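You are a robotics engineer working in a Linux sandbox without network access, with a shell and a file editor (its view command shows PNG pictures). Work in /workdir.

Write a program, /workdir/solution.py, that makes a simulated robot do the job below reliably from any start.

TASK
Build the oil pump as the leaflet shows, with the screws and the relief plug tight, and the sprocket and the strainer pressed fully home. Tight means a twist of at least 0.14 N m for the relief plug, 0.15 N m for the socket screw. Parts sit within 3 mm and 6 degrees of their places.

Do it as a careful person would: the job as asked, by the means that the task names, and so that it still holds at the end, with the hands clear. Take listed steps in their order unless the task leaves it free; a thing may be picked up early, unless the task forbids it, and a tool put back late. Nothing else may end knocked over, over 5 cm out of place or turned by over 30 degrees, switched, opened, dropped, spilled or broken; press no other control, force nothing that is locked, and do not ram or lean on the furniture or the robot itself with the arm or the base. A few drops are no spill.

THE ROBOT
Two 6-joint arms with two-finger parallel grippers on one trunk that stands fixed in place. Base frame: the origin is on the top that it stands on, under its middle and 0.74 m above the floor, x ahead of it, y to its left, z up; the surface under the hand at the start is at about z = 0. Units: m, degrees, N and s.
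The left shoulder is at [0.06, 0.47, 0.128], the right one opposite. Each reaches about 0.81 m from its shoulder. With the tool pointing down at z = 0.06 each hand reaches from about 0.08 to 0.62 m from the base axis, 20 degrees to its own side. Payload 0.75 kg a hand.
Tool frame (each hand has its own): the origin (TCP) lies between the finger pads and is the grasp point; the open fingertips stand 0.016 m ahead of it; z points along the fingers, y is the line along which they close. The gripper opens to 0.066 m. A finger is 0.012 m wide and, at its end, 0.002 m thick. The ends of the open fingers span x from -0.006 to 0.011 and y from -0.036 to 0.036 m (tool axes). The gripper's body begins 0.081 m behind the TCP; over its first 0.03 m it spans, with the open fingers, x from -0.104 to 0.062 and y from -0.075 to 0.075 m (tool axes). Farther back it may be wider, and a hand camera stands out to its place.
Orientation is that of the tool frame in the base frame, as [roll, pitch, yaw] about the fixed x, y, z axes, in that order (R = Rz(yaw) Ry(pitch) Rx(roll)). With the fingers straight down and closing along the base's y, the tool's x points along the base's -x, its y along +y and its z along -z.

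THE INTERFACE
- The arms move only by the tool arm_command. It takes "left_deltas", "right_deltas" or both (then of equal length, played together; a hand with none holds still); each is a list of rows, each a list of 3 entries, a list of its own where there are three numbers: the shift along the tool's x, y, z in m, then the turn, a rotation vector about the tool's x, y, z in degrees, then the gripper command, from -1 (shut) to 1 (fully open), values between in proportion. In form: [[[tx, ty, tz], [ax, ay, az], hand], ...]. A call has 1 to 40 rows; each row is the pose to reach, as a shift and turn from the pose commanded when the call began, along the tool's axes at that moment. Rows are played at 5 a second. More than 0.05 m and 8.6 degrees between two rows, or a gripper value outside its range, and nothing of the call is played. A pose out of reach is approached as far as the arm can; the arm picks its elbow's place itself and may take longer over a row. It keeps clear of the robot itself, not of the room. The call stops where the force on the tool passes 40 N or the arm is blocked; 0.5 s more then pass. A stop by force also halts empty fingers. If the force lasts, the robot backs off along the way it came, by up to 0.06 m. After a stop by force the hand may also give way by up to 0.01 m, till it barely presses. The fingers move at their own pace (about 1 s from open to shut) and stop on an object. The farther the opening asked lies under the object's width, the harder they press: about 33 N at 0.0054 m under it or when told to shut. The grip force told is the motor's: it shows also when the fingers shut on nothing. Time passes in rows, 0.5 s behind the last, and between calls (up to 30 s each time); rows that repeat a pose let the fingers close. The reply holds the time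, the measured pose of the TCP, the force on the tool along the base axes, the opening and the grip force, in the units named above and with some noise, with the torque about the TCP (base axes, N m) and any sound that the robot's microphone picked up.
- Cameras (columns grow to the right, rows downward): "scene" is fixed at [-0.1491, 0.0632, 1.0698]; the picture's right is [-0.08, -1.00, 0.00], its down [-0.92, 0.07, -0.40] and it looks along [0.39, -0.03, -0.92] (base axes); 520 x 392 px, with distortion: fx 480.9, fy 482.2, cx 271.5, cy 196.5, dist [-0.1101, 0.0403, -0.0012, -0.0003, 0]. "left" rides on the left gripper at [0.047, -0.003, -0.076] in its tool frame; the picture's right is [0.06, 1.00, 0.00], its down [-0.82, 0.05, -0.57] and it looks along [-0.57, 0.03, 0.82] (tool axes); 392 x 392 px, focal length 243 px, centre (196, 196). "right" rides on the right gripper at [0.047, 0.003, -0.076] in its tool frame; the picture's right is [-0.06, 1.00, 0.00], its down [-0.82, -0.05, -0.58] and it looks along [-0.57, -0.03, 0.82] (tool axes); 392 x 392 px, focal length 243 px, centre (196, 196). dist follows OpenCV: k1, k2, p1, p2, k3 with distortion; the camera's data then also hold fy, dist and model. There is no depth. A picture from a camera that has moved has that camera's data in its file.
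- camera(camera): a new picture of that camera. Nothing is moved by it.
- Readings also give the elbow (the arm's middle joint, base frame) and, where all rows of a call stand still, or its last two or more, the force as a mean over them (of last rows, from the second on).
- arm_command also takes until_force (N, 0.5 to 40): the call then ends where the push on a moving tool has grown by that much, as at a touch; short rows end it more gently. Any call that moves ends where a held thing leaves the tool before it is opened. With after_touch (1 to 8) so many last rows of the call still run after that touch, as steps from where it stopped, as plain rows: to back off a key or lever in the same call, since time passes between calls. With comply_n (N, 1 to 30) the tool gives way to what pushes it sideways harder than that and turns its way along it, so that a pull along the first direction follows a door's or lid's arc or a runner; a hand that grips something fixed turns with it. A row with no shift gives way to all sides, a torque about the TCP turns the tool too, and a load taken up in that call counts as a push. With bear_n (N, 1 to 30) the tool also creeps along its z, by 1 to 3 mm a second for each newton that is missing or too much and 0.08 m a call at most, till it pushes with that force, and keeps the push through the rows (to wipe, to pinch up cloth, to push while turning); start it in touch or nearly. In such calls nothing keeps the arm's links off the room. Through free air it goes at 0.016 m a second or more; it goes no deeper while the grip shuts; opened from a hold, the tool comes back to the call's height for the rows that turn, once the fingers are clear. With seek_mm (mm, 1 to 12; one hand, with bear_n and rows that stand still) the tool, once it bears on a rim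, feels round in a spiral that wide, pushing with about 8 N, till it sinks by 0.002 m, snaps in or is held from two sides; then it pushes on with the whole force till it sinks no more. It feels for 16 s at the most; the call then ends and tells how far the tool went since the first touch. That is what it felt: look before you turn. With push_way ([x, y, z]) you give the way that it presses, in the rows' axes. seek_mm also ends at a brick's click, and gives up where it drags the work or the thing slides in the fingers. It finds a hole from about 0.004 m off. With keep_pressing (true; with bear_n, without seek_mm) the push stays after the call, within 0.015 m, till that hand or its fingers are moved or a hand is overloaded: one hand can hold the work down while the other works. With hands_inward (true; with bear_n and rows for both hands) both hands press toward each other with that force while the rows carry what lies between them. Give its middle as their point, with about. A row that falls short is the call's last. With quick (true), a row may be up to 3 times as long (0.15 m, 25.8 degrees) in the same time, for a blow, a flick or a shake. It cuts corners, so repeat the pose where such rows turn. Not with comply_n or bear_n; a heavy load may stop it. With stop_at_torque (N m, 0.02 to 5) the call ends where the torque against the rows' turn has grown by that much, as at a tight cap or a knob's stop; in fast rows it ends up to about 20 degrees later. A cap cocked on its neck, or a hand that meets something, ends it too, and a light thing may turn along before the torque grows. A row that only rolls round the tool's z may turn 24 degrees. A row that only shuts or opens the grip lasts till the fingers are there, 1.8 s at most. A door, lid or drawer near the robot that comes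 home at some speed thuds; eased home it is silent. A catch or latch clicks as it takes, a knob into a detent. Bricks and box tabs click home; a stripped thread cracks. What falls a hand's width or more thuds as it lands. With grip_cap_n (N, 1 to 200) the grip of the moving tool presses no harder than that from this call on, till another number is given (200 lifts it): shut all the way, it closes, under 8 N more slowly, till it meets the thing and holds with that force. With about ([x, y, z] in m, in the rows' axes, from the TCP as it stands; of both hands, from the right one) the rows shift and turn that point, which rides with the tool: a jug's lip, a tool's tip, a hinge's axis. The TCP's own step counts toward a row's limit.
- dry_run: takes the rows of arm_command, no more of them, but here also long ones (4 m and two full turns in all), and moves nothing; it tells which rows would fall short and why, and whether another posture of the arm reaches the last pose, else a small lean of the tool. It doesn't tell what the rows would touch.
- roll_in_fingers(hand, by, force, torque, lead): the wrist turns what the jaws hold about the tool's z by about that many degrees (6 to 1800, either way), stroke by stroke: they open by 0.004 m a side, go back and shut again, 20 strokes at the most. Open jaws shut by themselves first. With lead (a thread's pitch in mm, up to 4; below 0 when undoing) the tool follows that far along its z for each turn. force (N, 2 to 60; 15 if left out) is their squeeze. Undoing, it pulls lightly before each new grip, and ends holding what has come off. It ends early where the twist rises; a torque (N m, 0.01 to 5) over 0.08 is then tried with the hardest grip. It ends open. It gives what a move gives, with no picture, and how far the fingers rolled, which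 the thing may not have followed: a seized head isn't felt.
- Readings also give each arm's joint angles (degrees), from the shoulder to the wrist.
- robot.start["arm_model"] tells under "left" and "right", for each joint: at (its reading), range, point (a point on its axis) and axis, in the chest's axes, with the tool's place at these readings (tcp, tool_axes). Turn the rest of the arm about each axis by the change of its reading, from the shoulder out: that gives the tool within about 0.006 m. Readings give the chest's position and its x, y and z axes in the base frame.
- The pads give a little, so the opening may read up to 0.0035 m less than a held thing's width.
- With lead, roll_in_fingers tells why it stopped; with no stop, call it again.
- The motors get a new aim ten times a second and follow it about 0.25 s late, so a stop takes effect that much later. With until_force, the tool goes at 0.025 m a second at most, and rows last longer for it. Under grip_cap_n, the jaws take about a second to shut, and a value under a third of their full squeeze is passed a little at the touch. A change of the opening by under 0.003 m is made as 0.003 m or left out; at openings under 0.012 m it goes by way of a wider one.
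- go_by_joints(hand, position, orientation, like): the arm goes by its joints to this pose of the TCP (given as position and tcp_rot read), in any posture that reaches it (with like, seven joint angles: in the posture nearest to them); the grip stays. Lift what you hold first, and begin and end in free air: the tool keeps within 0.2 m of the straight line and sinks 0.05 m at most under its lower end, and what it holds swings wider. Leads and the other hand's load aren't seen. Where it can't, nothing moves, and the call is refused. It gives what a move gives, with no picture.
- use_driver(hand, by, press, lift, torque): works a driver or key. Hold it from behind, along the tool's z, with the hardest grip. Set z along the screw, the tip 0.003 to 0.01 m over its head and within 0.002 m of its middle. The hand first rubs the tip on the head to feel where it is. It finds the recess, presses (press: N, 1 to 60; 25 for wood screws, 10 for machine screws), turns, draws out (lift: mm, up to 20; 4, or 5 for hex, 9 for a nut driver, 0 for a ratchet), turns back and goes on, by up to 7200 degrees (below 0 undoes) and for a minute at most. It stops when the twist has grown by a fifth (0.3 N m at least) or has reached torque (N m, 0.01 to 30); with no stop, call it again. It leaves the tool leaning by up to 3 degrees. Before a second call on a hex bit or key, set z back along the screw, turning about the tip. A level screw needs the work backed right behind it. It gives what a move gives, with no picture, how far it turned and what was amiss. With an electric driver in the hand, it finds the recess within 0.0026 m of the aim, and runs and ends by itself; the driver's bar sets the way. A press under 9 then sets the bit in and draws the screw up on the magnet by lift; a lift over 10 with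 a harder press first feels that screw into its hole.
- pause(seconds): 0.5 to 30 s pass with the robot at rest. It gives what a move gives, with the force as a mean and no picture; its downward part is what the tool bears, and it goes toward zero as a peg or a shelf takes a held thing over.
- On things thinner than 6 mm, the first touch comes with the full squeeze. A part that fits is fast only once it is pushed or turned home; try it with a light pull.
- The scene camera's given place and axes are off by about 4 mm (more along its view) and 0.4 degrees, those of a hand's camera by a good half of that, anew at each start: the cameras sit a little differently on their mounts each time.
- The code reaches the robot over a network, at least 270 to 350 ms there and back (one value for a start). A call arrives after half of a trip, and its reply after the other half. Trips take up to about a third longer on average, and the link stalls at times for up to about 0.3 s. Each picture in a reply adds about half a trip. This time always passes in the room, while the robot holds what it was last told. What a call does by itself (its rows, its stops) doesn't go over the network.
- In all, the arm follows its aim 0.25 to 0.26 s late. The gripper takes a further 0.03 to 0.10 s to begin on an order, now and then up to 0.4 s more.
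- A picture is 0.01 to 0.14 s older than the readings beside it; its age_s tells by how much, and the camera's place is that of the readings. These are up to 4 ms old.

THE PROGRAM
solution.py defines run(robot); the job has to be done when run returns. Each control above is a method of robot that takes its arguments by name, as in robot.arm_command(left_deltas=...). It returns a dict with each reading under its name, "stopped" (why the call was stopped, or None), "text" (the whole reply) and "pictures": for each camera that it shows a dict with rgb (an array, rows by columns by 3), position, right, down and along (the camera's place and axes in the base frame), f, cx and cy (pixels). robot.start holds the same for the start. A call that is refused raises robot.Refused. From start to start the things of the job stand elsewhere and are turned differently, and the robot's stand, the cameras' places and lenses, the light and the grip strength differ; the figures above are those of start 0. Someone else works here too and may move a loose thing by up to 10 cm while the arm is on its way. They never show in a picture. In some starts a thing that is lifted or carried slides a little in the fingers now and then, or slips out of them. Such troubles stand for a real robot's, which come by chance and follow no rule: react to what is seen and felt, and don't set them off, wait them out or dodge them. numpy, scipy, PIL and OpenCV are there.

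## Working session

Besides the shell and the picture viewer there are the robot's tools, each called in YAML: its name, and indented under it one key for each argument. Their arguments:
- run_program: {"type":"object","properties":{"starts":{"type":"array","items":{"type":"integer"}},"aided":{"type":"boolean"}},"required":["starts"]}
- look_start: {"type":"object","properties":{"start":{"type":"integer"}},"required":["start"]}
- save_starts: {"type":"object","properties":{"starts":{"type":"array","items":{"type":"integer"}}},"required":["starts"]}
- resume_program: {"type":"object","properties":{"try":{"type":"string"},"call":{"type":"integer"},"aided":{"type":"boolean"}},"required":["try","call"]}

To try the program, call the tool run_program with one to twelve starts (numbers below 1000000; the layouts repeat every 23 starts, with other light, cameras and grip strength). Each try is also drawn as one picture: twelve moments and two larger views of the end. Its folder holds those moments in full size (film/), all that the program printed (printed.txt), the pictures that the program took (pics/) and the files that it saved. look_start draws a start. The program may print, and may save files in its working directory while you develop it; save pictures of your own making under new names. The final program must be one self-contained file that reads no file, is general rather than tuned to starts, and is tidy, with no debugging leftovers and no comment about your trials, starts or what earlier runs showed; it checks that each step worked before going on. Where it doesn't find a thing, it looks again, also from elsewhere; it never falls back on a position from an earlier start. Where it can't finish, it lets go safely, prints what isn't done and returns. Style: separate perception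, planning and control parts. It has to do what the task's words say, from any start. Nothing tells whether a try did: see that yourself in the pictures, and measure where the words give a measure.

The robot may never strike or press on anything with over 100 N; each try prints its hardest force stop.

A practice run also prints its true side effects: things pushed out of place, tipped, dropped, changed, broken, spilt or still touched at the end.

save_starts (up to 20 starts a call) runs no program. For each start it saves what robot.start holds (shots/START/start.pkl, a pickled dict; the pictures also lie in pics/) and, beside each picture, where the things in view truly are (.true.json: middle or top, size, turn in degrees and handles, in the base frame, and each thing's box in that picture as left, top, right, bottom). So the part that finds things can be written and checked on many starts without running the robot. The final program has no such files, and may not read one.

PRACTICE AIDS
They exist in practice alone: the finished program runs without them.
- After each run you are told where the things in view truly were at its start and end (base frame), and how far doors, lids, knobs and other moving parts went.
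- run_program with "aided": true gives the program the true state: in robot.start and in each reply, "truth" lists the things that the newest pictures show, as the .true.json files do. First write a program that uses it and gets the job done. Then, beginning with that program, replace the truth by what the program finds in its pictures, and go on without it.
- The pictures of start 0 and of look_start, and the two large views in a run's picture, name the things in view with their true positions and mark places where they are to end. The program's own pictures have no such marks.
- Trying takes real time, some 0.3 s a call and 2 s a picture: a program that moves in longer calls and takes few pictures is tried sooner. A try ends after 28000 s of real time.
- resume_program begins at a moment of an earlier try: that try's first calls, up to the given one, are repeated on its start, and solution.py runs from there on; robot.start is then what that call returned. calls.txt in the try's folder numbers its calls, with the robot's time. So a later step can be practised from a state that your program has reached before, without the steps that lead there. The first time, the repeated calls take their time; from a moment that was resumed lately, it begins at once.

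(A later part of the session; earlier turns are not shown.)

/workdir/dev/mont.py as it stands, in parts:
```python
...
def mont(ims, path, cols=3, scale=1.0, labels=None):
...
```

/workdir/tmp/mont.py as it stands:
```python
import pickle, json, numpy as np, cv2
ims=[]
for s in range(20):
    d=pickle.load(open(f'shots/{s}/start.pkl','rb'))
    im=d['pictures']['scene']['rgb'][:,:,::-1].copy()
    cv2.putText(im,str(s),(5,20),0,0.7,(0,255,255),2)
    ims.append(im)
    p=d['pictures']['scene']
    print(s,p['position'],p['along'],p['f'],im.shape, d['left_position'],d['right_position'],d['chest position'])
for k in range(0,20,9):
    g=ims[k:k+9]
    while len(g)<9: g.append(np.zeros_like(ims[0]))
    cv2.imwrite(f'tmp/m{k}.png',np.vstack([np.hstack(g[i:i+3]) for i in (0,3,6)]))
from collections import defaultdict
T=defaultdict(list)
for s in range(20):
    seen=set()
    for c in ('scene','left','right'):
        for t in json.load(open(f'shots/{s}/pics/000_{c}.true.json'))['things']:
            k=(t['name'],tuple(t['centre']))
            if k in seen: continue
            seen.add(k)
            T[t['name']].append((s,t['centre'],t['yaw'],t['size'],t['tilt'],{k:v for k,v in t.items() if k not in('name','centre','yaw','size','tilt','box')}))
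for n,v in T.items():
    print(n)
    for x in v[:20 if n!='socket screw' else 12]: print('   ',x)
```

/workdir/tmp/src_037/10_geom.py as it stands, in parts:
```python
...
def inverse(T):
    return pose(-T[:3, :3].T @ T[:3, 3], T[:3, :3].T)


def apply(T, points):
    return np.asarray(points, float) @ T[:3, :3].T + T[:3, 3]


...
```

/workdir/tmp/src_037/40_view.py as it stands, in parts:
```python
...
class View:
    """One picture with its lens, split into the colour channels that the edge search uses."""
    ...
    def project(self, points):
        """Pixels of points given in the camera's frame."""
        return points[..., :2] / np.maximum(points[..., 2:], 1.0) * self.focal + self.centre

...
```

```bash
cd /workdir && cat src/70_planner.py src/90_job.py
```

```text
# ---------------------------------------------------------------------------------------------------------
# Planning: grasps and routes that keep clear of everything
# ---------------------------------------------------------------------------------------------------------

class Room:
    """The obstacles as convex solids in the base frame."""

    def __init__(self, things):
        self.planes, lows, highs = [], [], []
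        for thing in things:
            for points, planes in thing.shape.solids:
                normals, points = planes[:, :3] @ thing.pose[:3, :3].T, apply(thing.pose, points)
                self.planes.append(np.c_[normals, planes[:, 3] - normals @ thing.pose[:3, 3]])
                lows.append(points.min(0))
                highs.append(points.max(0))
        self.lows, self.highs = np.array(lows), np.array(highs)

    def gaps(self, points, margins, floor=0.0):
        """The gap to the bench and to each solid that is near, in multiples of the points' margins."""
        gaps, reach = [((points[:, 2] - floor) / margins).min()], 2 * margins[:, None]
        low, high = points - reach, points + reach
        for k in np.flatnonzero(((self.highs > low.min(0)) & (self.lows < high.max(0))).all(1)):
            near = ((self.highs[k] > low) & (self.lows[k] < high)).all(1)
            if near.any():
                planes = self.planes[k]
                gaps.append(((points[near] @ planes[:, :3].T + planes[:, 3]).max(1) / margins[near]).min())
        return np.array(gaps)


class Planner:
    """Chooses how one arm holds things and which way it goes."""

    PITCHES = (0, -14, 14, -24, 24, -33, 33)

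    def __init__(self, arm, bench):
        self.arm, self.bench = arm, bench

    def room(self, *without):
        return Room([t for t in self.bench.obstacles() if t not in without])

    def beside_shoulder(self, radius, bearing, height):
        """An upright pose at a bearing from the shoulder, counted outward from straight ahead."""
        shoulder = self.arm.chain.points[1]
        bearing *= np.sign(shoulder[1])
        return pose(shoulder * (1, 1, 0) + radius * heading(bearing) + UP * height, pointing_down(bearing))

    def joints_at(self, tool):
        """Joint readings for a true pose, or None if the arm doesn't get there with ease."""
        joints = self.arm.chain.reach(tool)
        joints = None if joints is None else self.arm.calibration.joints_for(tool, joints)
        return joints if joints is not None and self.arm.chain.allows(joints) else None

    def cost(self, room, tool, points, rise=45.0, margin=1.5):
        """How awkward it is to come down to this pose; infinite if it can't be done."""
        joints = self.arm.chain.reach(tool)
        if joints is None or abs(joints[5]) > 160 or self.arm.chain.reach(shifted(tool, UP * rise)) is None:
            return np.inf
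        gaps = room.gaps(apply(tool, points), margin + 0.1 * (16 - points[:, 2]).clip(0, 110))
        if gaps.min() < 0.3:
            return np.inf
        stretch, bent = max(0, 55 - joints[2]) / 25, max(0, 45 - joints[4]) / 15
        return 4 * np.sum(np.maximum(0, 1.6 - gaps) ** 2) + stretch ** 2 + bent ** 2 + (joints[5] / 200) ** 4

    def best(self, room, tools, opening):
        """The cost and the index of the least awkward of these poses."""
        points = gripper_points(opening)
        costs = [self.cost(room, tool, points) for tool in tools]
        return min(costs), int(np.argmin(costs))

    def distrust(self, part, hold):
        """A cost for holds like those that have failed with this arm."""
        return sum(3.0 for side, failed in part.failed_holds
                   if side == self.arm.side and np.linalg.norm(difference(hold, failed)[3:]) < 20)

    def grasp(self, part, opening):
        """The cost, the tool's pose on the part, and the part's turn against the body, for the best way to fit it."""
        room, bench, options = self.room(part), self.bench, []
        fitting, height = bench.fitting_turn(part), max(part.let_go, BODY_TOP + 2 - part.hold[2])
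        for pitch in self.PITCHES:
            leaning = (abs(pitch) / 14) ** 2 * (4 if part.push else 1) + (pitch > 0)
            if options and leaning > min(o[0] for o in options):
                break
            axes = [pointing_down(yaw, pitch) for yaw in np.arange(90, 450, part.grasp_period or 15)]
            holds = [pose(part.hold - R @ FINGERTIP, R) for R in axes]
            points = gripper_points(opening)
            picks = np.array([self.cost(room, part.pose @ hold, points) + self.distrust(part, hold) for hold in holds])
            for index in np.argsort(picks)[:2 if part.period else 1]:
                if np.isfinite(picks[index]):
                    turns = fitting + np.arange(0, 360, part.period or 15)
                    tools = [bench.place_of(part, height, turn) @ holds[index] for turn in turns]
                    cost, best = self.best(room, tools, part.width + 6)
                    options.append((leaning + picks[index] + cost, holds[index], turns[best]))
        return min(options, key=lambda option: option[0], default=(np.inf, None, None))

    def upright_over(self, point, opening, *without):
        """The cost and the pose of the least awkward way to have the fingertips straight down at a point."""
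        tools = [pose(point + FINGERTIP, pointing_down(yaw)) for yaw in range(0, 360, 15)]
        cost, best = self.best(self.room(*without), tools, opening)
        return cost, tools[best]

    def free_spot(self, part, grasp):
        """The tool's pose for standing a held part on the bench, clear of everything."""
        room, options = self.room(), []
        points = np.vstack([gripper_points(Arm.FULL_OPENING)[::3], apply(grasp, part.shape.corners() + 25 * UP)])
        for radius, bearing in itertools.product((220, 270, 320, 370), range(-100, 1, 12)):
            spot_at = self.beside_shoulder(radius, bearing, 0)[:3, 3]
            around = spot_at + np.c_[arc(0, 0, 30 + np.abs(part.shape.corners()[:, :2]).max(), count=24), np.full(24, 2.5)]
            if room.gaps(np.vstack([around, spot_at + 2.5 * UP]), np.ones(25)).min() > 1:
                for turn in range(0, 360, 45):
                    tool = flat_pose(*spot_at, turn) @ inverse(grasp)
                    away = np.linalg.norm(spot_at - self.bench.body.pose[:3, 3])
                    options.append((self.cost(room, tool, points) + away / 150, tool))
        cost, tool = min(options, key=lambda option: option[0], default=(np.inf, None))
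        if not np.isfinite(cost):
            raise Trouble(f"there is no room to put the {part.name} down")
        return tool

    def stroke(self, part, point, opening):
        """The upright pose from which the wrist can turn farthest round a part, and how far that is."""
        chain, room, points = self.arm.chain, self.room(part), gripper_points(opening)
        middle = next((T for T in (pose(point + FINGERTIP, pointing_down(yaw)) for yaw in (0, 120)) if chain.reach(T) is not None), None)
        if middle is None:
            raise Trouble(f"the {self.arm.side} arm can't reach the {part.name}")
        angles = np.arange(-165, 166, 5) - chain.reach(middle) @ chain.clockwise
        tools = [middle @ flat_pose(0, 0, 0, angle) for angle in angles]
        margins = 0.8 + 0.0003 * (16 - points[:, 2]).clip(0, 130) ** 2
        free = [room.gaps(apply(tool, points), margins).min() > 1 for tool in tools]
        log("    stroke", "".join(".#"[not f] for f in free))  #DEV
        runs = [list(run) for is_free, run in itertools.groupby(range(len(free)), free.__getitem__) if is_free]
        longest = max(runs, key=len, default=[0])
        return tools[longest[0]], angles[longest[-1]] - angles[longest[0]]

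    def view(self, point, mount, distance, yaw):
        """A pose from which the camera shows a point from this distance, facing about the given way."""
        room, points, options = self.room(), gripper_points(Arm.FULL_OPENING), []
        for turn, pitch in itertools.product((0, 20, -20, 40, -40, 65, -65, 90, -90), (0, 12, -12, 24)):
            camera = pose(R=pointing_down(yaw + turn, pitch)) @ mount
            tool = pose(point - unit(camera[:3, :3] @ (0, -0.15, 1)) * distance - camera[:3, 3], pointing_down(yaw + turn, pitch))
            options.append((self.cost(room, tool, points, 10, 25) + (turn / 40) ** 2 + (pitch / 20) ** 2, tool))
        cost, tool = min(options, key=lambda option: option[0])
        return tool if np.isfinite(cost) else None

    def column(self, tool, joints):
        """Heights and joint readings straight up from a true pose, as far as the arm reaches."""
        column = [(tool[2, 3], joints)]
        for height in np.arange(tool[2, 3] + 22, 300, 22):
            joints = self.arm.calibration.joints_for(shifted(tool, UP * (height - tool[2, 3])), joints)
            if joints is None or joints[2] < 28 or not self.arm.chain.allows(joints):
                break
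            column.append((height, joints))
        return column

    def drawn_in(self, joints, radius, level):
        """The joint readings with the tool no farther out from the shoulder than the radius, and at least so high."""
        chain = self.arm.chain
        tool = chain.place(joints)[0]
        outward = (tool[:3, 3] - chain.points[1]) * (1, 1, 0)
        shift = unit(outward) * min(0, radius - np.linalg.norm(outward)) + UP * max(0, level - tool[2, 3])
        near = chain.solve(shifted(tool, shift), joints)
        return joints if near is None or not chain.allows(near) else near

    def route(self, goal, load):
        """Legs of joint readings to a true pose: up, across and down, with the points of a load in the tool's frame."""
        arm, room, last, options = self.arm, self.room(), self.joints_at(goal), []
        if last is None:
            raise Trouble(f"the {arm.side} arm can't reach")
        points = np.vstack([gripper_points(arm.FULL_OPENING)[::3], load])
        columns = self.column(arm.tool(), arm.joints), self.column(goal, last)
        for level, radius in itertools.product((0, 110, 150, 190, 230, 280), (None, 400, 300)):
            rising, sinking = ([q for k, (z, q) in enumerate(column) if k == 0 or z < level + 11] for column in columns)
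            across = [self.drawn_in(q[-1], radius, level) for q in (rising, sinking) if radius] + sinking[-1:]
            options.append((self.least_gap(room, rising[-1:] + across, points), [rising[1:], across, sinking[-2::-1]]))
            if options[-1][0] >= 1:
                break
        gap, legs = max(options, key=lambda option: option[0])
        log("    route", len(options), round(gap, 2))  #DEV
        if gap < 0.3:
            raise Trouble(f"the {arm.side} arm finds no free way")
        return [leg for leg in legs if leg]

    def least_gap(self, room, path, points):
        """The least gap on a way through the joints, in multiples of what is wanted."""
        least, chain = np.inf, self.arm.chain
        margins = np.r_[np.where(points[:, 2] > -60, 16.0, 22.0), [55.0] * 5]
        for here, there in zip(path, path[1:]):
            for joints in np.linspace(here, there, int(np.abs((there - here) * (1, 1, 1, 0.4, 0.5, 0.3)).max() / 2.5) + 2):
                tool, pivots = self.arm.calibration.predict(joints)[0], chain.place(joints)[1]
                forearm = np.linspace(pivots[2], pivots[4], 5)
                least = min(least, room.gaps(np.vstack([apply(tool, points), forearm]), margins, 20).min())
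        return least


# ---------------------------------------------------------------------------------------------------------
# The job
# ---------------------------------------------------------------------------------------------------------

class Job:
    TRIES = 6

    def __init__(self, robot):
        self.robot, self.bench = robot, Bench(None)
        self.overview = Overview(robot, self.bench)
        self.hands = [Hand(robot, side, self.bench) for side in ("left", "right")]
        self.bench.trunk = Thing("robot", trunk_shape([hand.arm.chain.points[1] for hand in self.hands]))
        self.active = None

    def steps(self):
        """The steps in the leaflet's order: (what it does, how, with what)."""
        steps = [("find the things on the bench", self.survey)]
        steps += [(f"find the {hand.side} hand's place", self.get_bearings, hand) for hand in self.hands]
        for _, alike in itertools.groupby(self.bench.parts, lambda part: part.lead):
            alike = list(alike)
            steps += [(f"fit the {part.name}", self.fit, part) for part in alike]
            steps += [(f"tighten the {part.name}", self.tighten, part) for part in alike if part.lead]
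        return steps

    def do(self):
        """Does the steps; gives those that are not done."""
        steps = self.steps()
        while steps and self.persist(*steps[0][1:]):
            dev_step(self, steps[0][0], len(self.steps()) - len(steps))  #DEV
            steps.pop(0)
        self.persist(self.clear_hands)
        return [step[0] for step in steps]

    def persist(self, step, *things):
        """Tries a step till it works, each time from the state that the last try has left."""
        for attempt in range(self.TRIES):
            try:
                if attempt and self.active:
                    self.active.back_off()
                if attempt > 1 and self.active and self.active.held:
                    self.active.put_down()
                step(*things)
                return True
            except (Trouble, self.robot.Refused) as trouble:
                print(f"trouble: {trouble}")
                dev_trouble(self, trouble)  #DEV
        return False

    def rest_pose(self, hand):
        return hand.planner.beside_shoulder(215, -20, 240)

    def use(self, hand):
        """Gives the bench to one hand."""
        if self.active not in (None, hand):
            self.active.travel(self.rest_pose(self.active))
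        self.active = hand

    def clear_hands(self):
        if self.active:
            self.active.back_off()
            if self.active.held:
                self.active.put_down()
        self.use(None)

    def survey(self):
        """Finds the things on the bench with the fixed camera, moving the arms out of its view."""
        for hand in self.hands:
            hand.arm.relax()
        for radius, bearing in ((215, -20), (340, 0), (215, -20)):
            for hand in self.hands:
                hand.arm.follow([hand.arm.chain.reach(hand.planner.beside_shoulder(radius, bearing, 240))])
            self.overview.shoot()
            if bearing < 0 and (share := self.overview.find_fixtures()) > 0.5:
                break
        if share < 0.3:
            raise Trouble("the pump body, a tray or the leaflet doesn't show")
        for part in self.bench.loose():
            part.pose = next((T for share, T in self.overview.places_of(part) if share > 0.45), None)
        dev_survey(self)  #DEV

    def get_bearings(self, hand):
        """Lets a hand find its camera's place on it, its own place over the bench, and its tray."""
        arm, bench, inward = hand.arm, self.bench, -np.sign(hand.arm.chain.points[1][1])
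        self.use(hand)
        arm.follow([arm.chain.reach(pose((150, -300 * inward, 200), pointing_down(0, -20)))])
        for opening in (25, 66):
            arm.grip(opening)
            hand.eye.learn_mount()
        body, tray, fixes = apply(bench.body.pose, (0, 0, 40)), bench.trays[hand.side], 0
        for yaw, distance in ((50, 270), (95, 200), (20, 240), (70, 220)):
            if fixes < 2 and hand.go_to_see(body, distance, yaw * inward):
                fixes += hand.look()[1] is not None
        if fixes < 2:
            raise Trouble(f"the {hand.side} hand's camera doesn't show the pump body")
        for yaw, distance in ((10, 260), (50, 230), (30, 280), (75, 250)):
            if fixes < 4 and hand.go_to_see((body + tray.pose[:3, 3]) / 2, distance, yaw * inward):
                fit = hand.look(tray)[1]
                if fit and fit.share(tray) > 0.4:
                    tray.pose, tray.information = fit.pose_of(tray), np.linalg.inv(fit.covariance_of(tray))
                    fixes += 1
        if fixes < 3:
            raise Trouble(f"the {hand.side} hand's camera doesn't show its tray")
        tray.information = None
        bench.seat_parts()
        dev_survey(self)  #DEV

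    def places_to_look(self, part):
        """Where it was, where the fixed camera suspects it, and then all over the bench, the hidden places first."""
        if part.pose is not None:
            yield part.pose[:3, 3]
        self.use(None)
        self.overview.shoot(afresh=True)
        yield from [T[:3, 3] for share, T in self.overview.places_of(part)[:3] if share > 0.28]
        grid = [np.array([x, y, 0.0]) for x in (70, 220, 380) for y in range(-380, 501, 145)]
        yield from sorted(grid, key=lambda point: -self.overview.darkness(point))

    def find(self, part):
        for place in self.places_to_look(part):
            hand = self.hands[int(place[1] < self.bench.body.pose[1, 3] - 80)]
            outward = place - hand.arm.chain.points[1]
            if np.linalg.norm(outward[:2]) > 110:
                self.use(hand)
                bearing = np.degrees(np.arctan2(outward[1], outward[0]))
                if hand.go_to_see(place, 200, bearing) and hand.scan(part, place, 160):
                    return
        raise Trouble(f"the {part.name} is nowhere to be seen")

    def fetch(self, part):
        """Takes a part with the hand that fits it best."""
        for attempt in range(4):
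            if part.pose is None or attempt:
                self.find(part)
            plans = [(*hand.planner.grasp(part, part.width + Hand.SPARE_OPENING), hand) for hand in self.hands]
            cost, hold, turn, hand = min(plans, key=lambda plan: plan[0])
            log(part.name, hand.side, "cost", cost, "hold", None if hold is None else to_angles(hold[:3, :3]), "turn", turn)  #DEV
            if not np.isfinite(cost):
                continue
            self.use(hand)
            try:
                if hand.pick(part, hold):
                    hand.turn = turn
                    return
            except Trouble:
                part.failed_holds.append((hand.side, hold))
                raise
        raise Trouble(f"the {part.name} can't be taken")

    def fit(self, part):
        """Puts a part in its place and makes sure that it is home."""
        if part.where not in (HELD, PLACED):
            self.fetch(part)
        if part.where == HELD:
            self.active.insert()
        rise = self.active.measure(part)
        if part.snaps and self.active.arm.has_heard("snap") or part.lead:
            return
        if not part.push and (part.sinks if rise is None else abs(rise) < 2.5):
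            return
        self.use(self.hands[0])
        left = self.active.press_home(part, rise or 0.0)
        log("OVER", part.name, left)  #DEV
        if left < -3 and not part.sinks:
            part.where, part.pose = LOOSE, flat_pose(*part.pose[:2, 3])
            raise Trouble(f"the {part.name} isn't in its place")
        if left > (0.8 if part.snaps else 1.8) and not self.active.arm.has_heard("snap"):
            if left > 4 and not part.push:
                part.where, part.pose = STUCK, shifted(part.pose, UP * (part.pressed_at[1] + left - part.height - part.home))
            raise Trouble(f"the {part.name} stays {left:.1f} mm over its place")

    def tighten(self, part):
        self.use(self.hands[0])
        twist = Turner(self.active, part).run()
        log("TWIST", part.name, twist)  #DEV
        if twist < part.tight + 0.045:
            raise Trouble(f"the {part.name} has borne only {twist:.2f} N m")


def run(robot):
    left = Job(robot).do()
    print("Not done: " + "; ".join(left) if left else "The oil pump is built.")
```

```bash
cd /workdir && cat src/80_hand.py
```

```text
# ---------------------------------------------------------------------------------------------------------
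# Control: what one hand can do
# ---------------------------------------------------------------------------------------------------------

class Hand:
    """One arm with its camera, and the part that it holds."""

    SPARE_OPENING = 14.0

    def __init__(self, robot, side, bench):
        self.arm, self.bench, self.side = Arm(robot, side), bench, side
        self.eye, self.planner = Eye(robot, self.arm), Planner(self.arm, bench)
        self.held = self.grasp = self.turn = None

    def look(self, *loose, without=None):
        """Finds where the hand truly is, and where the given things are."""
        self.check_hold()
        view, bench = self.eye.shoot(), self.bench
        things = [t for t in bench.landmarks() if t not in loose and t is not without] + list(loose)
        blockers = [bench.key] + [p for p in bench.standing() if p not in things]
        if self.held:
            blockers.append(Thing("held", self.held.shape, self.arm.tool() @ self.grasp))
        before = self.arm.tool()  #DEV
        fit = self.eye.fix(view, things, loose, blockers)
        dev_look(self, fit, before, things, loose)  #DEV
        return view, fit

    def grips(self, part):
        return part.width - 4 < self.arm.opening < part.width + 4

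    def check_hold(self):
        if self.held and not self.grips(self.held):
            raise Trouble(f"the {self.held.name} has slipped out of the fingers")

    def travel(self, goal, opening=None):
        if opening:
            self.arm.asked_opening = min(opening, Arm.FULL_OPENING)
        load = apply(self.grasp, self.held.shape.corners()[::3]) if self.held else np.zeros((0, 3))
        self.arm.follow(*self.planner.route(goal, load))

    def go_to_see(self, point, distance, yaw):
        """Brings the camera before a point; tells whether there is a way to."""
        viewpoint = self.planner.view(point, self.eye.mount, distance, yaw)
        if viewpoint is not None:
            self.travel(viewpoint, Arm.FULL_OPENING)
        return viewpoint is not None

    def rise(self, height, stride=12.0, free=True):
        self.arm.move(shifted(self.arm.tool(), UP * height), stride, free)

    def back_off(self):
        """Gets clear after a trouble, and notes a part that is gone from the fingers."""
        arm, part = self.arm, self.held
        arm.relax()
        if not (part and self.grips(part)) and arm.asked_opening == 0:
            arm.grip(arm.opening + 8)
        tool = arm.tool()
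        way_up = [joints for z, joints in self.planner.column(tool, arm.joints) if z < min(tool[2, 3] + 90, 200)]
        if part and arm.asked_opening:
            self.let_go(LOOSE)
            part.pose = flat_pose(*part.pose[:2, 3])
        if way_up[1:]:
            arm.follow(way_up[1:], stride=8.0, free=False)

    # Taking parts and putting them down

    def scan(self, part, around, reach):
        """Looks for a loose part near a place, and notes the others that show; tells whether it is there."""
        view, bench = self.look()[0], self.bench
        camera, area = self.eye.camera()[0], around[:2] + np.outer((-1, 1), (reach, reach))
        seen = False
        for other in bench.loose():
            found = spot(view, camera, other.shape, area, other.symmetry, bench.fixtures(), 3)
            dev_scan(other, found, other is part)  #DEV
            if found and found[0][0] > 0.5:
                other.pose = nearest_look_alike(found[0][1], other.pose, other.symmetry)
                seen |= other is part
        return seen

    def refine(self, part):
        """Looks again at a loose part that is about to be taken; tells whether it is still there."""
        part.information = information_of([4, 4, 0.2, 0.1, 0.1, 3])
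        fit = self.look(part)[1]
        if fit and fit.share(part) > 0.4:
            part.pose = fit.pose_of(part)
        return fit and fit.share(part) > 0.4

    def pick(self, part, hold):
        """Takes a part with the tool at the given pose in its frame; gives False if it isn't where it was."""
        arm, planned, over = self.arm, part.pose, part.height - part.hold[2]
        self.travel(shifted(part.pose @ hold, UP * (over + 40)), part.width + self.SPARE_OPENING)
        if part.where != LOOSE:
            self.look()
        elif not self.scan(part, part.pose[:3, 3], 110) or np.abs(difference(part.pose, planned)).max() > 12:
            return False
        arm.move(shifted(part.pose @ hold, UP * (over + 4)))
        if part.where != LOOSE:
            self.look()
        elif not self.refine(part):
            return False
        if arm.line_up(shifted(part.pose @ hold, UP * over), FINGERTIP, (1, 7), 2.0, 2.0) > 4:
            raise Trouble(f"the fingers don't get over the {part.name}")
        arm.move(shifted(part.pose @ hold, UP * 0.3), 6.0)
        if arm.line_up(part.pose @ hold, FINGERTIP, (-0.7, 0.9), 0.7, 1.0, 5) > 3:
            raise Trouble(f"the fingers don't get round the {part.name}")
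        before = inverse(arm.tool()) @ part.pose  #DEV
        arm.grip(0, grip_cap_n=part.squeeze)
        log("  gripped", part.name, arm.opening, "moved", difference(inverse(arm.tool()) @ part.pose, before))  #DEV
        if not self.grips(part):
            raise Trouble(f"the fingers have missed the {part.name}")
        self.grasp = inverse(arm.tool()) @ part.pose
        self.grasp[1, 3] -= apply(self.grasp, part.hold)[1]
        depth = part.mouths[0] - part.pose[2, 3] if part.where == STUCK else 0
        self.held, part.where = part, HELD
        arm.relax()
        self.expect_new_load()
        self.rise(16 + max(depth - 10, 0), 5.0, free=False)
        self.rise(25)
        return True

    def expect_new_load(self):
        self.arm.friction.expect_change(0.1)
        self.arm.calibration.expect_change()

    def let_go(self, where):
        part, self.held = self.held, None
        part.pose, part.where = self.arm.tool() @ self.grasp, where
        self.expect_new_load()

    def release(self, where):
        """Opens the fingers and rises clear of the part."""
        part = self.held
        self.check_hold()
        self.let_go(where)
        self.arm.grip(self.arm.opening + 7)
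        self.rise(part.height - part.hold[2] + 30, 8.0)

    def put_down(self):
        """Stands the held part on a free spot of the bench."""
        part, tool = self.held, self.planner.free_spot(self.held, self.grasp)
        self.travel(shifted(tool, UP * 25))
        self.look()
        self.arm.move(shifted(tool, UP * 3), 5.0, free=False)
        self.arm.press(tool, 3, self.grasp[:3, 3])
        self.arm.ease()
        self.release(LOOSE)
        part.pose = flat_pose(*part.pose[:2, 3], 0, yaw_of(part.pose))

    # Fitting a held part

    def check_grasp(self, view):
        """Refines the part's place in the fingers."""
        part = self.held
        thing = Thing(part.name, part.shape, self.grasp)
        to_hold = lever(self.grasp[:3, :3] @ part.hold)
        turn = 3.0 if part.period else 0.3
        thing.information = to_hold.T @ information_of([0.6, 0.15, 0.4, 0.5, 0.7, turn]) @ to_hold
        fit = Fit(view, self.eye.mount, [thing], None, [thing]).run((8, 6, 4, 3, 2, 2))
        dev_grasp(self, fit, thing)  #DEV
        if fit.share() > 0.45 and fit.count() > 12:
            self.grasp = fit.pose_of(thing)

    def depth_under(self, height):
        return height - apply(inverse(self.bench.body.pose), (self.arm.tool() @ self.grasp)[:3, 3])[2]

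    def tool_for(self, height):
        return self.bench.place_of(self.held, height, self.turn) @ inverse(self.grasp)

    def insert(self):
        """Carries the held part to its place, brings it in and lets go."""
        part, bench = self.held, self.bench
        self.arm.sounds.clear()
        self.travel(self.tool_for(part.mouths[0] + 25))
        self.check_grasp(self.look()[0])
        for mouth in part.mouths:
            self.enter(mouth)
        self.lower()
        self.release(PLACED)
        part.pose = bench.place_of(part, part.let_go if part.lead else part.home, bench.turn_of(part.pose))

    def enter(self, mouth):
        """Brings the part's foot in at a mouth."""
        arm, part = self.arm, self.held
        depth = min(2.2, mouth - part.let_go - 2.5)
        for attempt in range(4):
            arm.move(self.tool_for(mouth + 3), 6.0, free=mouth == part.mouths[0] and not attempt)
            view = self.look()[0]
            if mouth == part.mouths[0]:
                self.check_grasp(view)
            foot = apply(self.grasp, (*part.hold[:2], 0))
            arm.line_up(self.tool_for(mouth), foot, (1.2, 3.5), 0.35, 0.5 if part.period else 3.0)
            arm.dip(foot, 5.5 - self.depth_under(mouth))
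            dev_depth(self, "dipped", mouth)  #DEV
            if abs(self.depth_under(mouth) - 0.3) > 0.9 and self.depth_under(mouth) < depth:
                arm.dip(foot, 7.0 - self.depth_under(mouth))
                dev_depth(self, "dipped again", mouth)  #DEV
            if self.depth_under(mouth) < depth:
                arm.bear(6, seek=3)
                dev_depth(self, "sought", mouth)  #DEV
            if self.depth_under(mouth) >= depth:
                return
        raise Trouble(f"the {part.name} doesn't go in")

    def lower(self):
        """Takes a part that has entered down to where it is let go."""
        arm, part = self.arm, self.held
        target, foot = self.tool_for(part.let_go), self.grasp[:3, 3]
        arm.move(target, 4.0, free=False)
        dev_depth(self, "lowered", part.let_go)  #DEV
        for force in (4, 8, 13, 18, 22) if part.push else (4, 8):
            if self.depth_under(part.let_go) > (-0.3 if part.push else -1.5) or arm.has_heard("snap"):
                break
            arm.press(target, force, foot)
            dev_depth(self, f"pressed {force}", part.let_go)  #DEV
        arm.ease()
        if self.depth_under(part.mouths[-1] - 3 if part.push else part.let_go + 4) < 0:
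            raise Trouble(f"the {part.name} sticks")

    # Checking a part in its place

    def measure(self, part):
        """How much higher than expected a part shows in its place, or None if it doesn't show; notes its turn."""
        view, bench, fits = self.look(without=part)[0], self.bench, []
        camera, others = self.eye.camera()[0], [t for t in bench.landmarks() if t is not part]
        for rise in np.arange(0, part.mouths[0] + 3 - part.pose[2, 3], 4):
            thing = Thing(part.name, part.shape, shifted(part.pose, UP * rise), (0.3, 0.3, 2.0, 0.3, 0.3, 4.0))
            fit = Fit(view, camera, [thing], None, [thing], others).run((5, 3, 2, 2))
            fits.append((fit.count() / max(fit.expected[part.name], 25), fit.pose_of(thing)))
        share, seen = max(fits, key=lambda item: item[0])
        log("  measured", part.name, [(round(s, 2), round(float(T[2, 3] - part.pose[2, 3]), 1)) for s, T in fits][:8], truth_of(part, seen))  #DEV
        if share < 0.45:
            return None
        part.pose = flat_pose(*part.pose[:3, 3], yaw_of(seen))
        return seen[2, 3] - part.pose[2, 3]

    def press_home(self, part, rise):
        """Presses a part that stands too high by about the rise; gives how far above their end the fingertips stay."""
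        arm, (opening, height) = self.arm, part.pressed_at
        point = apply(self.bench.place_of(part, height, self.bench.turn_of(part.pose)), (*part.hold[:2], 0))
        cost, tool = self.planner.upright_over(point, opening, part)
        rise = max(part.home + part.height + rise - height, 0)
        self.travel(shifted(tool, UP * (rise + 30)))
        arm.grip(opening, grip_cap_n=200)
        self.look(without=part)
        arm.move(shifted(tool, UP * (rise + 8)), 6.0)
        arm.line_up(shifted(tool, UP * rise), FINGERTIP, (5, 9), 0.6, 3.0, 5)
        arm.sounds.clear()
        for force in [f for f in (6, 14, 22, 29) if f < part.push] + [part.push or 5]:
            arm.press(tool, force, FINGERTIP)
            log("  tips", force, difference(arm.tool(), tool), "F", arm.force, arm.has_heard("snap"))  #DEV
            if arm.has_heard("snap") or arm.tool()[2, 3] < tool[2, 3] - 3:
                break
        left = arm.tool()[2, 3] - tool[2, 3]
        arm.ease()
        arm.move(shifted(tool, UP * (rise + 30)), 8.0)
        return left


class Turner:
    """Runs a threaded part down and tightens it with the fingers of one hand."""

    def __init__(self, hand, part):
        self.hand, self.arm, self.bench, self.part = hand, hand.arm, hand.bench, part
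        self.opening = part.width * (1.16 if part.grasp_period else 1) + 4.5
        self.first, self.room = hand.planner.stroke(part, self.grip_point(part.home), self.opening)

    def grip_point(self, height):
        return self.bench.place_of(self.part, max(height, self.part.home) + self.part.turned_at)[:3, 3]

    def stroke(self):
        """The tool's pose at the start of a stroke, with the fingers on flats if there are any, and its angle."""
        part, period = self.part, self.part.grasp_period
        start = pose(self.grip_point(part.pose[2, 3] - 0.5) + FINGERTIP, self.first[:3, :3])
        if not period:
            return start, self.room
        ahead = (yaw_of(start @ pose(R=pointing_down(0))) + 90 - yaw_of(part.pose) + 5) % period - 5
        return start @ flat_pose(0, 0, 0, ahead), (self.room - ahead) // period * period

    def come_down(self, start):
        """Goes up clear of the head, turns back there, and comes down round it."""
        hand, arm = self.hand, self.arm
        arm.grip(self.opening)
        if arm.tool()[2, 3] < start[2, 3] + 10:
            hand.rise(start[2, 3] + 14 - arm.tool()[2, 3], 6.0, free=False)
        arm.follow([hand.planner.joints_at(shifted(start, UP * 13))])
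        hand.look()
        arm.move(start, 6.0)

    def take_head(self, start, afresh):
        for _ in range(3):
            if afresh:
                self.come_down(start)
            if self.arm.line_up(start, FINGERTIP, (-0.5, 0.5), 0.7, 3.0, 5) < 2:
                self.arm.grip(0, grip_cap_n=200)
                if self.hand.grips(self.part):
                    return
            afresh = True
        raise Trouble(f"the fingers don't get hold of the {self.part.name}")

    def wind_up(self, room):
        """Turns on in small steps till the part is well over tight; gives the twist that it has borne."""
        arm, twists, best, gripped = self.arm, [0.0], 0.0, self.arm.tool()
        for _ in range(int(min(room, 70) / 4.5)):
            walked = np.linalg.norm(difference(arm.tool(), gripped)[:2])
            if best > self.part.tight + 0.1 or walked > 4 or not arm.roll(4.5):
                break
            twists.append(arm.twist)
            best = max(best, np.mean(twists[-2:]))
        log("     wound", np.array(twists[1:]), "open", arm.opening, "walked", (inverse(arm.tool()) @ gripped)[:3, 3])  #DEV
        arm.relax()
        return best

    def run(self):
        """Gives the twist that the part is tightened with."""
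        hand, arm, part, twists = self.hand, self.arm, self.part, [0.0]
        hand.travel(shifted(self.stroke()[0], UP * 45), self.opening)
        hand.look()
        seated, afresh = part.pose[2, 3] <= part.home, True
        for _ in range(int(360 * ((part.pose[2, 3] - part.home) / part.lead + 3) / max(self.room - 60, 60)) + 6):
            start, span = self.stroke()
            self.take_head(start @ flat_pose(-2 * (seated and not part.grasp_period), 0), afresh)
            before = arm.joints @ arm.chain.clockwise
            if seated:
                twists.append(self.wind_up(span))
                seated, afresh = max(twists) > 0.12, True
            else:
                seated = afresh = not arm.roll(span, stop_at_torque=0.1)
            turned = arm.joints @ arm.chain.clockwise - before
            height = max(part.pose[2, 3] - turned / 360 * part.lead, part.home)
            part.pose = self.bench.place_of(part, height, self.bench.turn_of(part.pose) - turned)
            log("  stroke", turned, "open", arm.opening, "twist", arm.twist, "z", height)  #DEV
            arm.grip(self.opening)
            if max(twists) > part.tight + 0.1 - 0.012 * np.sum(np.array(twists) > 0.12) or len(twists) > 6:
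                break
            if not afresh:
                arm.roll(-turned)
                log("  back", arm.twist)  #DEV
        hand.rise(45)
        return max(twists)
```

```bash
cd /workdir && cat dev/build.sh dev/e1.py dev/e2.py dev/e3.py dev/rec.py dev/lib.py dev/ed.py dev/lg.sh
```

```text
#!/bin/bash
# build.sh -> final program (without #DEV lines); build.sh a b -> src + dev/rec.py + dev/a.py + dev/b.py
cd /workdir
if [ -n "$1" ]; then cat src/*.py dev/rec.py > solution.py; for f in "$@"; do cat dev/$f.py >> solution.py; done
else cat src/*.py | grep -v '#DEV$' > solution.py; fi
python -m py_compile solution.py && wc -l solution.py
def experiment(robot): final_run(robot); log('END')
def experiment(robot):
    job = restore(robot, RESUME); all_steps = job.steps; first = job.done
    steps = all_steps()[first:LAST]
    for k, step in enumerate(steps, first):
        if not job.persist(*step[1:]): print('FAILED', step[0]); break
        dev_step(job, step[0], k)
    else: print('OK')
def experiment(robot):
    job = Job(robot); job.survey(); b = job.bench; rng = np.random.default_rng(int(abs(robot.start['pictures']['scene']['position'][1]) * 1e4)); data = []
    for hand in job.hands: job.get_bearings(hand)
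    for name in ('idler pin', 'drive gear', 'dowel 1', 'strainer', 'idler gear', 'cover', 'relief piston', 'relief spring', 'relief plug', 'screw 1', 'screw 2', 'shaft seal', 'sprocket'):
        part = b.part(name)
        try:
            if name == 'idler gear': b.part('drive gear').pose = b.place_of(b.part('drive gear'), 14)
            job.fetch(part); hand = job.active; a = hand.arm.tool(); goal = hand.tool_for(part.mouths[0] + 25)
            f = rng.uniform(0.15, 0.7); at = a[:3, 3] * (1 - f) + goal[:3, 3] * f; at[2] = max(goal[2, 3], 125)
            hand.travel(pose(at, a[:3, :3])); p0 = apply(hand.arm.tool() @ hand.grasp, (0, 0, 0)); others = [np.array(t['centre']) * 1000 for t in robot.log[-1][2]['truth'] if t['name'] == true_name(name)]
            hand.let_go('gone'); part.pose = None; hand.arm.grip(66); robot.pause(seconds=3); r = robot.camera(camera='scene')
            ts = [t for t in r['truth'] if t['name'] == true_name(name)]; ts = [t for t in ts if len(ts) == 1 or not others or min(np.linalg.norm(np.array(t['centre']) * 1000 - o) for o in others) > 4]
            if not ts: ts = [t for t in robot.camera(camera=hand.side)['truth'] if t['name'] == true_name(name)]
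            if not ts: log('DROP', name, 'not seen'); continue
            c = apply(inverse(DEV['shift']), np.array(ts[0]['centre']) * 1000)
            log('DROP', name, p0, 'rolled', np.linalg.norm((c - p0)[:2]), 'at', c, 'tilt', ts[0]['tilt'], hand.arm.sounds[-1])
            hand = job.hands[int(c[1] < b.body.pose[1, 3] - 80)]; job.use(hand); o = c - hand.arm.chain.points[1]
            for d in (200, 140):
                if hand.go_to_see(c, d, np.degrees(np.arctan2(o[1], o[0]))):
                    view, fit = hand.look(); r = robot.log[-1][2]
                    data.append(dict(name=name, pic=r['pictures'][hand.side], cam=hand.eye.camera()[0], mount=hand.eye.mount, opening=hand.arm.opening, centre=c, truth=ts[0], all=r['truth'], shift=DEV['shift'], things=[(t.name, t.pose) for t in b.obstacles()], d=d))
        except Trouble as t: log('TROUBLE', name, t); job.active.back_off()
    pickle.dump(data, open('drops.pkl', 'wb'))
# ---- development harness ----
import pickle, time, os, sys, traceback
np.set_printoptions(precision=2, suppress=True, linewidth=190)
class Recorder:
    def __init__(s, robot):
        s.robot, s.start, s.Refused, s.log = robot, robot.start, robot.Refused, []
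    def __getattr__(s, name):
        def call(**kw):
            try: r = getattr(s.robot, name)(**kw)
            except s.Refused as e:
                s.log.append((name, kw, ('refused', str(e)))); log('REFUSED', name, e); raise
            s.log.append((name, kw, r)); DEV['clock'] = r.get('clock', DEV['clock']); DEV['n'] += 1; return r
        return call
    def save(s): pickle.dump((s.start, [(n, k, {a: b for a, b in r.items() if a != 'pictures' or k.get('camera') == 'scene'} if isinstance(r, dict) else r) for n, k, r in s.log]), open('rec.pkl', 'wb'))
LOG = []; DEV = dict(clock=0, n=0, rec=None)
def log(*a):
    with open('log.txt', 'a') as f: print(f"{DEV['n']:4d} {DEV['clock']:6.0f}", *[round(float(x), 2) if isinstance(x, (float, np.floating)) else x for x in a], file=f)
def sound(r): return ' '.join(l for l in r['text'].split('\n') if not l.startswith(('left_','right_','clock','chest','left joints allow','right joints allow')))[:400]
def dev_command(arm, options):
    s = sound(arm.reply)
    if s.startswith('stops so far'): s = ''
    if s.strip() or arm.stop: log('    !', arm.side, options, arm.stop, s)
TRUE = {'cover': 'pump cover', 'sprocket': 'chain sprocket', 'strainer': 'oil strainer'}
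def true_name(n): return TRUE.get(n, 'socket screw' if n.startswith('screw') else 'dowel' if n.startswith('dowel') else n)
def truth_of(part, T):
    T = DEV.get('shift', np.eye(4)) @ T
    tr = [t for t in DEV['rec'].log[-1][2].get('truth', []) if t['name'] == true_name(part.name)]
    if not tr: return ''
    h = part.shape.corners()[:, 2].max(); c = apply(T, (0, 0, h / 2))
    t = min(tr, key=lambda t: np.linalg.norm(np.array(t['centre']) * 1000 - c))
    return f"true-believed {np.array(t['centre']) * 1000 - c} yaw {t['yaw']} ({yaw_of(T):.1f}) tilt {t['tilt']} z {t['foot_top_z']}"
def dev_look(hand, fit, before, things, loose):
    a = hand.arm; held = [(hand.held.name, a.tool() @ hand.grasp)] if hand.held else []
    log(f'  look#{len(LOG)}', None if fit is None else (round(fit.share(), 2), fit.count()), difference(a.tool(), before), truth_of(hand.held, held[0][1]) if held else '')
    for p in loose:
        if fit: log('     ', p.name, round(fit.share(p), 2), fit.matched[p.name], difference(fit.pose_of(p), p.pose), 'z', fit.pose_of(p)[2, 3], truth_of(p, fit.pose_of(p)))
    LOG.append(('look', a.side, DEV['rec'].log[-1][2], hand.eye.camera()[0], hand.eye.mount, a.opening, [(t.name, fit.pose_of(t) if fit else t.pose) for t in things], held))
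def dev_grasp(hand, fit, thing):
    log(f'  grasp#{len(LOG)}', round(fit.share(), 2), fit.count(), difference(fit.pose_of(thing), thing.pose))
    LOG.append(('grasp', hand.side, DEV['rec'].log[-1][2], hand.eye.mount, hand.eye.mount, hand.arm.opening, [], [(thing.name, fit.pose_of(thing))]))
def dev_scan(p, found, sought):
    if sought or (found and found[0][0] > 0.45): log('  scan', p.name, [round(s, 2) for s, _ in found], found[0][1][:2, 3] if found else '', truth_of(p, found[0][1]) if found else '')
def dev_step(job, name, k): job.done = k + 1; checkpoint(job, name)
def dev_trouble(job, t): log('TROUBLE', str(t)[:160], [f.name for f in traceback.extract_tb(t.__traceback__)][1:])
def dev_depth(hand, tag, h):
    log('  ' + tag, h, difference(hand.arm.tool() @ hand.grasp, hand.bench.place_of(hand.held, h, hand.turn)), 'F', hand.arm.force, 'open', hand.arm.opening)
def dev_press(arm, give):
    J = arm.chain.jacobian(arm.joints); w = np.r_[np.degrees(arm.force) / 1000, arm.reply[arm.side + '_torque']]
    if 0: log('      tau', -J.T @ w, 'lag', arm.aim - arm.aim_for(arm.joints), 'give', give)
def dev_survey(job):
    tr = {t['name']: t for t in job.robot.start.get('truth', [])}; b = job.bench
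    log('SURVEY', *[f"{difference(t.pose, b.body.pose)[[0, 1, 5]]}" for t in b.trays.values()], 'body', b.body.pose[:2, 3], round(yaw_of(b.body.pose), 2), [p.name for p in b.loose() if p.pose is None])
    if 'hex key' in tr: DEV['shift'] = flat_pose(*(np.array(tr['hex key']['centre'][:2]) * 1000 + [-52, 273])) @ inverse(b.body.pose)
def _module(): sys.modules.setdefault(__name__, type(sys)(__name__)).__dict__.update({k: v for k, v in globals().items() if isinstance(v, type)})
def _robots(job, r):
    job.robot = r
    if hasattr(job, 'overview'): job.overview.robot = r
    for h in job.hands: h.arm.robot = h.eye.robot = r
def checkpoint(job, name):
    r = job.robot; _robots(job, None); _module()
    job.shift = DEV.get('shift', np.eye(4)); pickle.dump((job, DEV['n'], DEV['clock']), open(f"cp_{job.done:02d}.pkl", 'wb')); log('CHECKPOINT', job.done, name, 'call', DEV['n']); _robots(job, r)
def restore(robot, path):
    _module(); job, DEV['n'], DEV['clock'] = pickle.load(open(path, 'rb')); _robots(job, robot)
    fresh = {p.name: p for p in list_parts()}
    for p in job.bench.parts: p.__dict__.update({k: v for k, v in fresh[p.name].__dict__.items() if k not in ('pose', 'information', 'where', 'failed_holds') and (k not in p.__dict__ or k in Part.__dataclass_fields__)})
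    job.bench.body.shape = body_shape(); DEV['shift'] = getattr(job, 'shift', np.eye(4))
    for h in job.hands: h.arm.note(robot.pause(seconds=0.5)); h.arm.relax()
    return job
final_run = run
def run(robot):
    rec = DEV['rec'] = Recorder(robot)
    try: experiment(rec)
    except Exception: print(traceback.format_exc()[-90:]); log(traceback.format_exc()[-1500:])
    finally:
        rec.save(); pickle.dump(LOG, open('log.pkl', 'wb'))
import sys, pickle, glob, time, json, os; sys.path.insert(0,'/workdir/dev')
from mont import *
log=lambda *a:0
for f in sorted(glob.glob('/workdir/src/*.py')): exec(compile(open(f).read(),f,'exec'))
np.set_printoptions(precision=2,suppress=True,linewidth=190)
from scipy.spatial.transform import Rotation as Rot
def told_tool(r,side): return pose(np.array(r[side+'_position'])*1000,Rot.from_euler('xyz',r[side+'_tcp_rot'],degrees=True).as_matrix())
def overlay(view,camera,things,blockers=(),scale=2,mask=True):
    im=cv2.resize(view.rgb.astype(np.uint8),None,fx=scale,fy=scale,interpolation=cv2.INTER_CUBIC)
    if mask:
        cs,_=cv2.findContours(cv2.resize(view.free,None,fx=scale,fy=scale,interpolation=0),cv2.RETR_LIST,cv2.CHAIN_APPROX_SIMPLE); cv2.drawContours(im,cs,-1,(0,200,255),1)
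    for t,e in zip(things,visible_edges(view,camera,things,blockers)):
        if not len(e): continue
        px,nr=view.place_edges(e,inverse(camera)@t.pose); off,c=view.find_edges(e,px,nr,2)
        for p,g in zip(px,(c>7)&(np.abs(off)<0.8)):
            cv2.circle(im,tuple(int(v) for v in ((p+0.5)*scale-0.5)*16),14,(0,255,0) if g else (255,0,255),-1,cv2.LINE_AA,4)
    return im
def sub(f,a,b,cnt=1):
    f=find(f); s=open(f).read(); assert a in s,(f,a); open(f,'w').write(s.replace(a,b,cnt))
def block(f,a,b,new):
    f=find(f); s=open(f).read(); i=s.index(a); j=s.index(b,i+1) if b else len(s); open(f,'w').write(s[:i]+new+s[j:])
def find(f):
    import glob
    return f if '/' in f else glob.glob(f'/workdir/src/*{f}*.py')[0]
#!/bin/bash
# lg.sh RUN [regex] : compact log
f=$(ls -d /workdir/runs/$1*/log.txt | head -1)
grep -vE 'route [0-9]+ [1-9]' $f | grep -E "${2:-.}" | sed -E 's/  +/ /g; s/\[ /[/g; s/true-believed/t-b/' | cut -c1-${3:-150}
```

```bash
cd /workdir && dev/lg.sh 040_start7 DROP 200; dev/lg.sh 040_start11 DROP 200
```

```text
 46 98 DROP idler pin [272.66 255.14 79.85] rolled 29.6 at [244.81 245.1 5.87] tilt 90 thud
 63 131 DROP drive gear [260.82 241.52 64.34] rolled 7.9 at [263.93 234.26 45.86] tilt 0 
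 81 164 DROP dowel 1 [194.42 254.32 92.19] rolled 24.82 at [169.76 251.55 3.93] tilt 90 thud
 98 198 DROP strainer [211.08 283.69 76.84] rolled 16.79 at [215.43 299.9 31.86] tilt 75 
 116 240 DROP idler gear [103.09 271.96 92.55] rolled 78.8 at [92.05 349.98 11.94] tilt 180 
 129 267 DROP cover [255.58 260.14 130.6 ] rolled 71.93 at [315.02 219.62 24.82] tilt 10 
 149 308 DROP relief piston [258.48 -83.91 90.26] rolled 48.24 at [210.24 -84.16 22.09] tilt 90 
 166 351 DROP relief spring [254.64 -81.65 92.4 ] rolled 74.77 at [287.73 -14.59 13.98] tilt 89 
 183 387 DROP relief plug [219.07 -125. 99.31] rolled 117.02 at [160.79 -23.52 11.09] tilt 47 
 206 436 DROP screw 1 [228.62 1.1 86.76] rolled 51.95 at [188.85 -32.32 5.08] tilt 81 
 226 478 DROP screw 2 [216.61 -4.35 87.03] rolled 11.4 at [214.57 6.87 13.03] tilt 81 
 47 97 DROP idler pin [217.68 113.14 79.53] rolled 19.95 at [237.57 111.62 14.03] tilt 90 
 64 132 DROP drive gear [225.81 202.84 62.12] rolled 46.34 at [235.96 157.63 18.06] tilt 90 
 81 163 DROP dowel 1 [161.15 167.08 90.3 ] rolled 32.21 at [162.33 199.28 4.03] tilt 90 
 100 197 DROP strainer [181.82 208.7 75.6 ] rolled 72.3 at [126.99 161.57 16.98] tilt 76 
 122 243 DROP idler gear [120.31 171.51 90.91] rolled 137.87 at [11.81 256.57 17.96] tilt 90 
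 139 276 DROP cover [333.32 315.16 129.12] rolled 1.91 at [332.34 316.8 21.21] tilt 7 thud
 157 314 DROP relief piston [213.72 -115.01 92.81] rolled 79.22 at [292.55 -122.86 6.94] tilt 90 
 176 362 DROP relief spring [215.07 -139.25 93.85] rolled 1.09 at [215.4 -138.21 25.88] tilt 0 thud
 193 400 DROP relief plug [186.77 -128.64 98.29] rolled 14.71 at [187.62 -113.96 9.87] tilt 180 
 211 432 DROP screw 1 [189.68 -33.37 88.36] rolled 0.55 at [189.27 -33.01 77.92] tilt 0 
 230 468 DROP screw 2 [176.31 -58.53 87.17] rolled 1.68 at [176.1 -56.86 21.9 ] tilt 0 
 248 504 DROP shaft seal [117.64 -152.02 130.75] rolled 80.11 at [39.44 -134.67 4.76] tilt 0 thud
 266 550 DROP sprocket [211.23 -63.33 130.31] rolled 20.97 at [217.89 -83.22 8.91] tilt 180 
```

```bash
cd /workdir && cat dev/mont.py && cat > tmp/d1.py <<'E'
exec(open('dev/lib.py').read())
for s in (7,11):
    D=pickle.load(open(f'runs/040_start{s}/drops.pkl','rb')); ims=[];lab=[]
    for d in D:
        if d['d']!=200: continue
        v=View(d['pic']); px=v.project(apply(inverse(d['cam']),d['centre']))
        x,y=np.int32(px.round()); im=np.pad(np.asarray(d['pic']['rgb']),((80,80),(80,80),(0,0)))[y:y+160,x:x+160]
        ims.append(np.ascontiguousarray(im));lab.append(d['name'])
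    print(len(D),len(ims))
    mont(ims,f'tmp/drops{s}.png',5,1.6,lab)
print(D[0]['truth'])
E
python tmp/d1.py
```

```text
import cv2, numpy as np
def mont(ims, path, cols=3, scale=1.0, labels=None):
    out=[]
    for i,im in enumerate(ims):
        im=np.ascontiguousarray(im[:,:,::-1]) if im.ndim==3 else cv2.cvtColor(im,cv2.COLOR_GRAY2BGR)
        if scale!=1: im=cv2.resize(im,None,fx=scale,fy=scale,interpolation=cv2.INTER_CUBIC if scale>1 else cv2.INTER_AREA)
        cv2.putText(im,str(labels[i] if labels else i),(4,16),0,0.55,(0,255,255),1,cv2.LINE_AA)
        out.append(im)
    H=max(o.shape[0] for o in out); W=max(o.shape[1] for o in out)
    out=[cv2.copyMakeBorder(o,0,H-o.shape[0],0,W-o.shape[1],cv2.BORDER_CONSTANT) for o in out]
    while len(out)%cols: out.append(np.zeros_like(out[0]))
    cv2.imwrite(path,np.vstack([np.hstack(out[i:i+cols]) for i in range(0,len(out),cols)]))
def plot(series, w=460, h=300, title=''):
    """series: list of (x,y) ; returns rgb"""
    im=np.full((h,w,3),255,np.uint8)
    X=np.concatenate([np.ravel(s[0]) for s in series]); Y=np.concatenate([np.ravel(s[1]) for s in series])
    x0,x1,y0,y1=X.min(),X.max()+1e-9,Y.min(),Y.max()+1e-9
    f=lambda x,y:(int(45+(x-x0)/(x1-x0)*(w-55)),int(h-20-(y-y0)/(y1-y0)*(h-45)))
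    for k in np.linspace(0,1,5):
        y=y0+k*(y1-y0); cv2.line(im,f(x0,y),f(x1,y),(225,225,225)); cv2.putText(im,'%.2f'%y,(0,f(x0,y)[1]),0,0.38,(0,0,0),1,cv2.LINE_AA)
        x=x0+k*(x1-x0); cv2.putText(im,'%.1f'%x,(f(x,y0)[0]-18,h-4),0,0.38,(0,0,0),1,cv2.LINE_AA)
    C=[(200,0,0),(0,0,220),(0,150,0),(200,120,0),(150,0,150),(0,150,150),(0,0,0)]
    for i,(x,y) in enumerate(series):
        P=[f(a,b) for a,b in zip(x,y)]
        for a,b in zip(P,P[1:]): cv2.line(im,a,b,C[i%7],1,cv2.LINE_AA)
        for a in P: cv2.circle(im,a,2,C[i%7],-1)
    cv2.putText(im,title,(60,14),0,0.45,(0,0,0),1,cv2.LINE_AA)
    return im
20 10
26 13
{'name': 'idler pin', 'centre': [0.241, 0.109, 0.014], 'size': [0.012, 0.012, 0.037], 'yaw': -89.0, 'tilt': 90, 'foot_top_z': [0.007, 0.021]}
```

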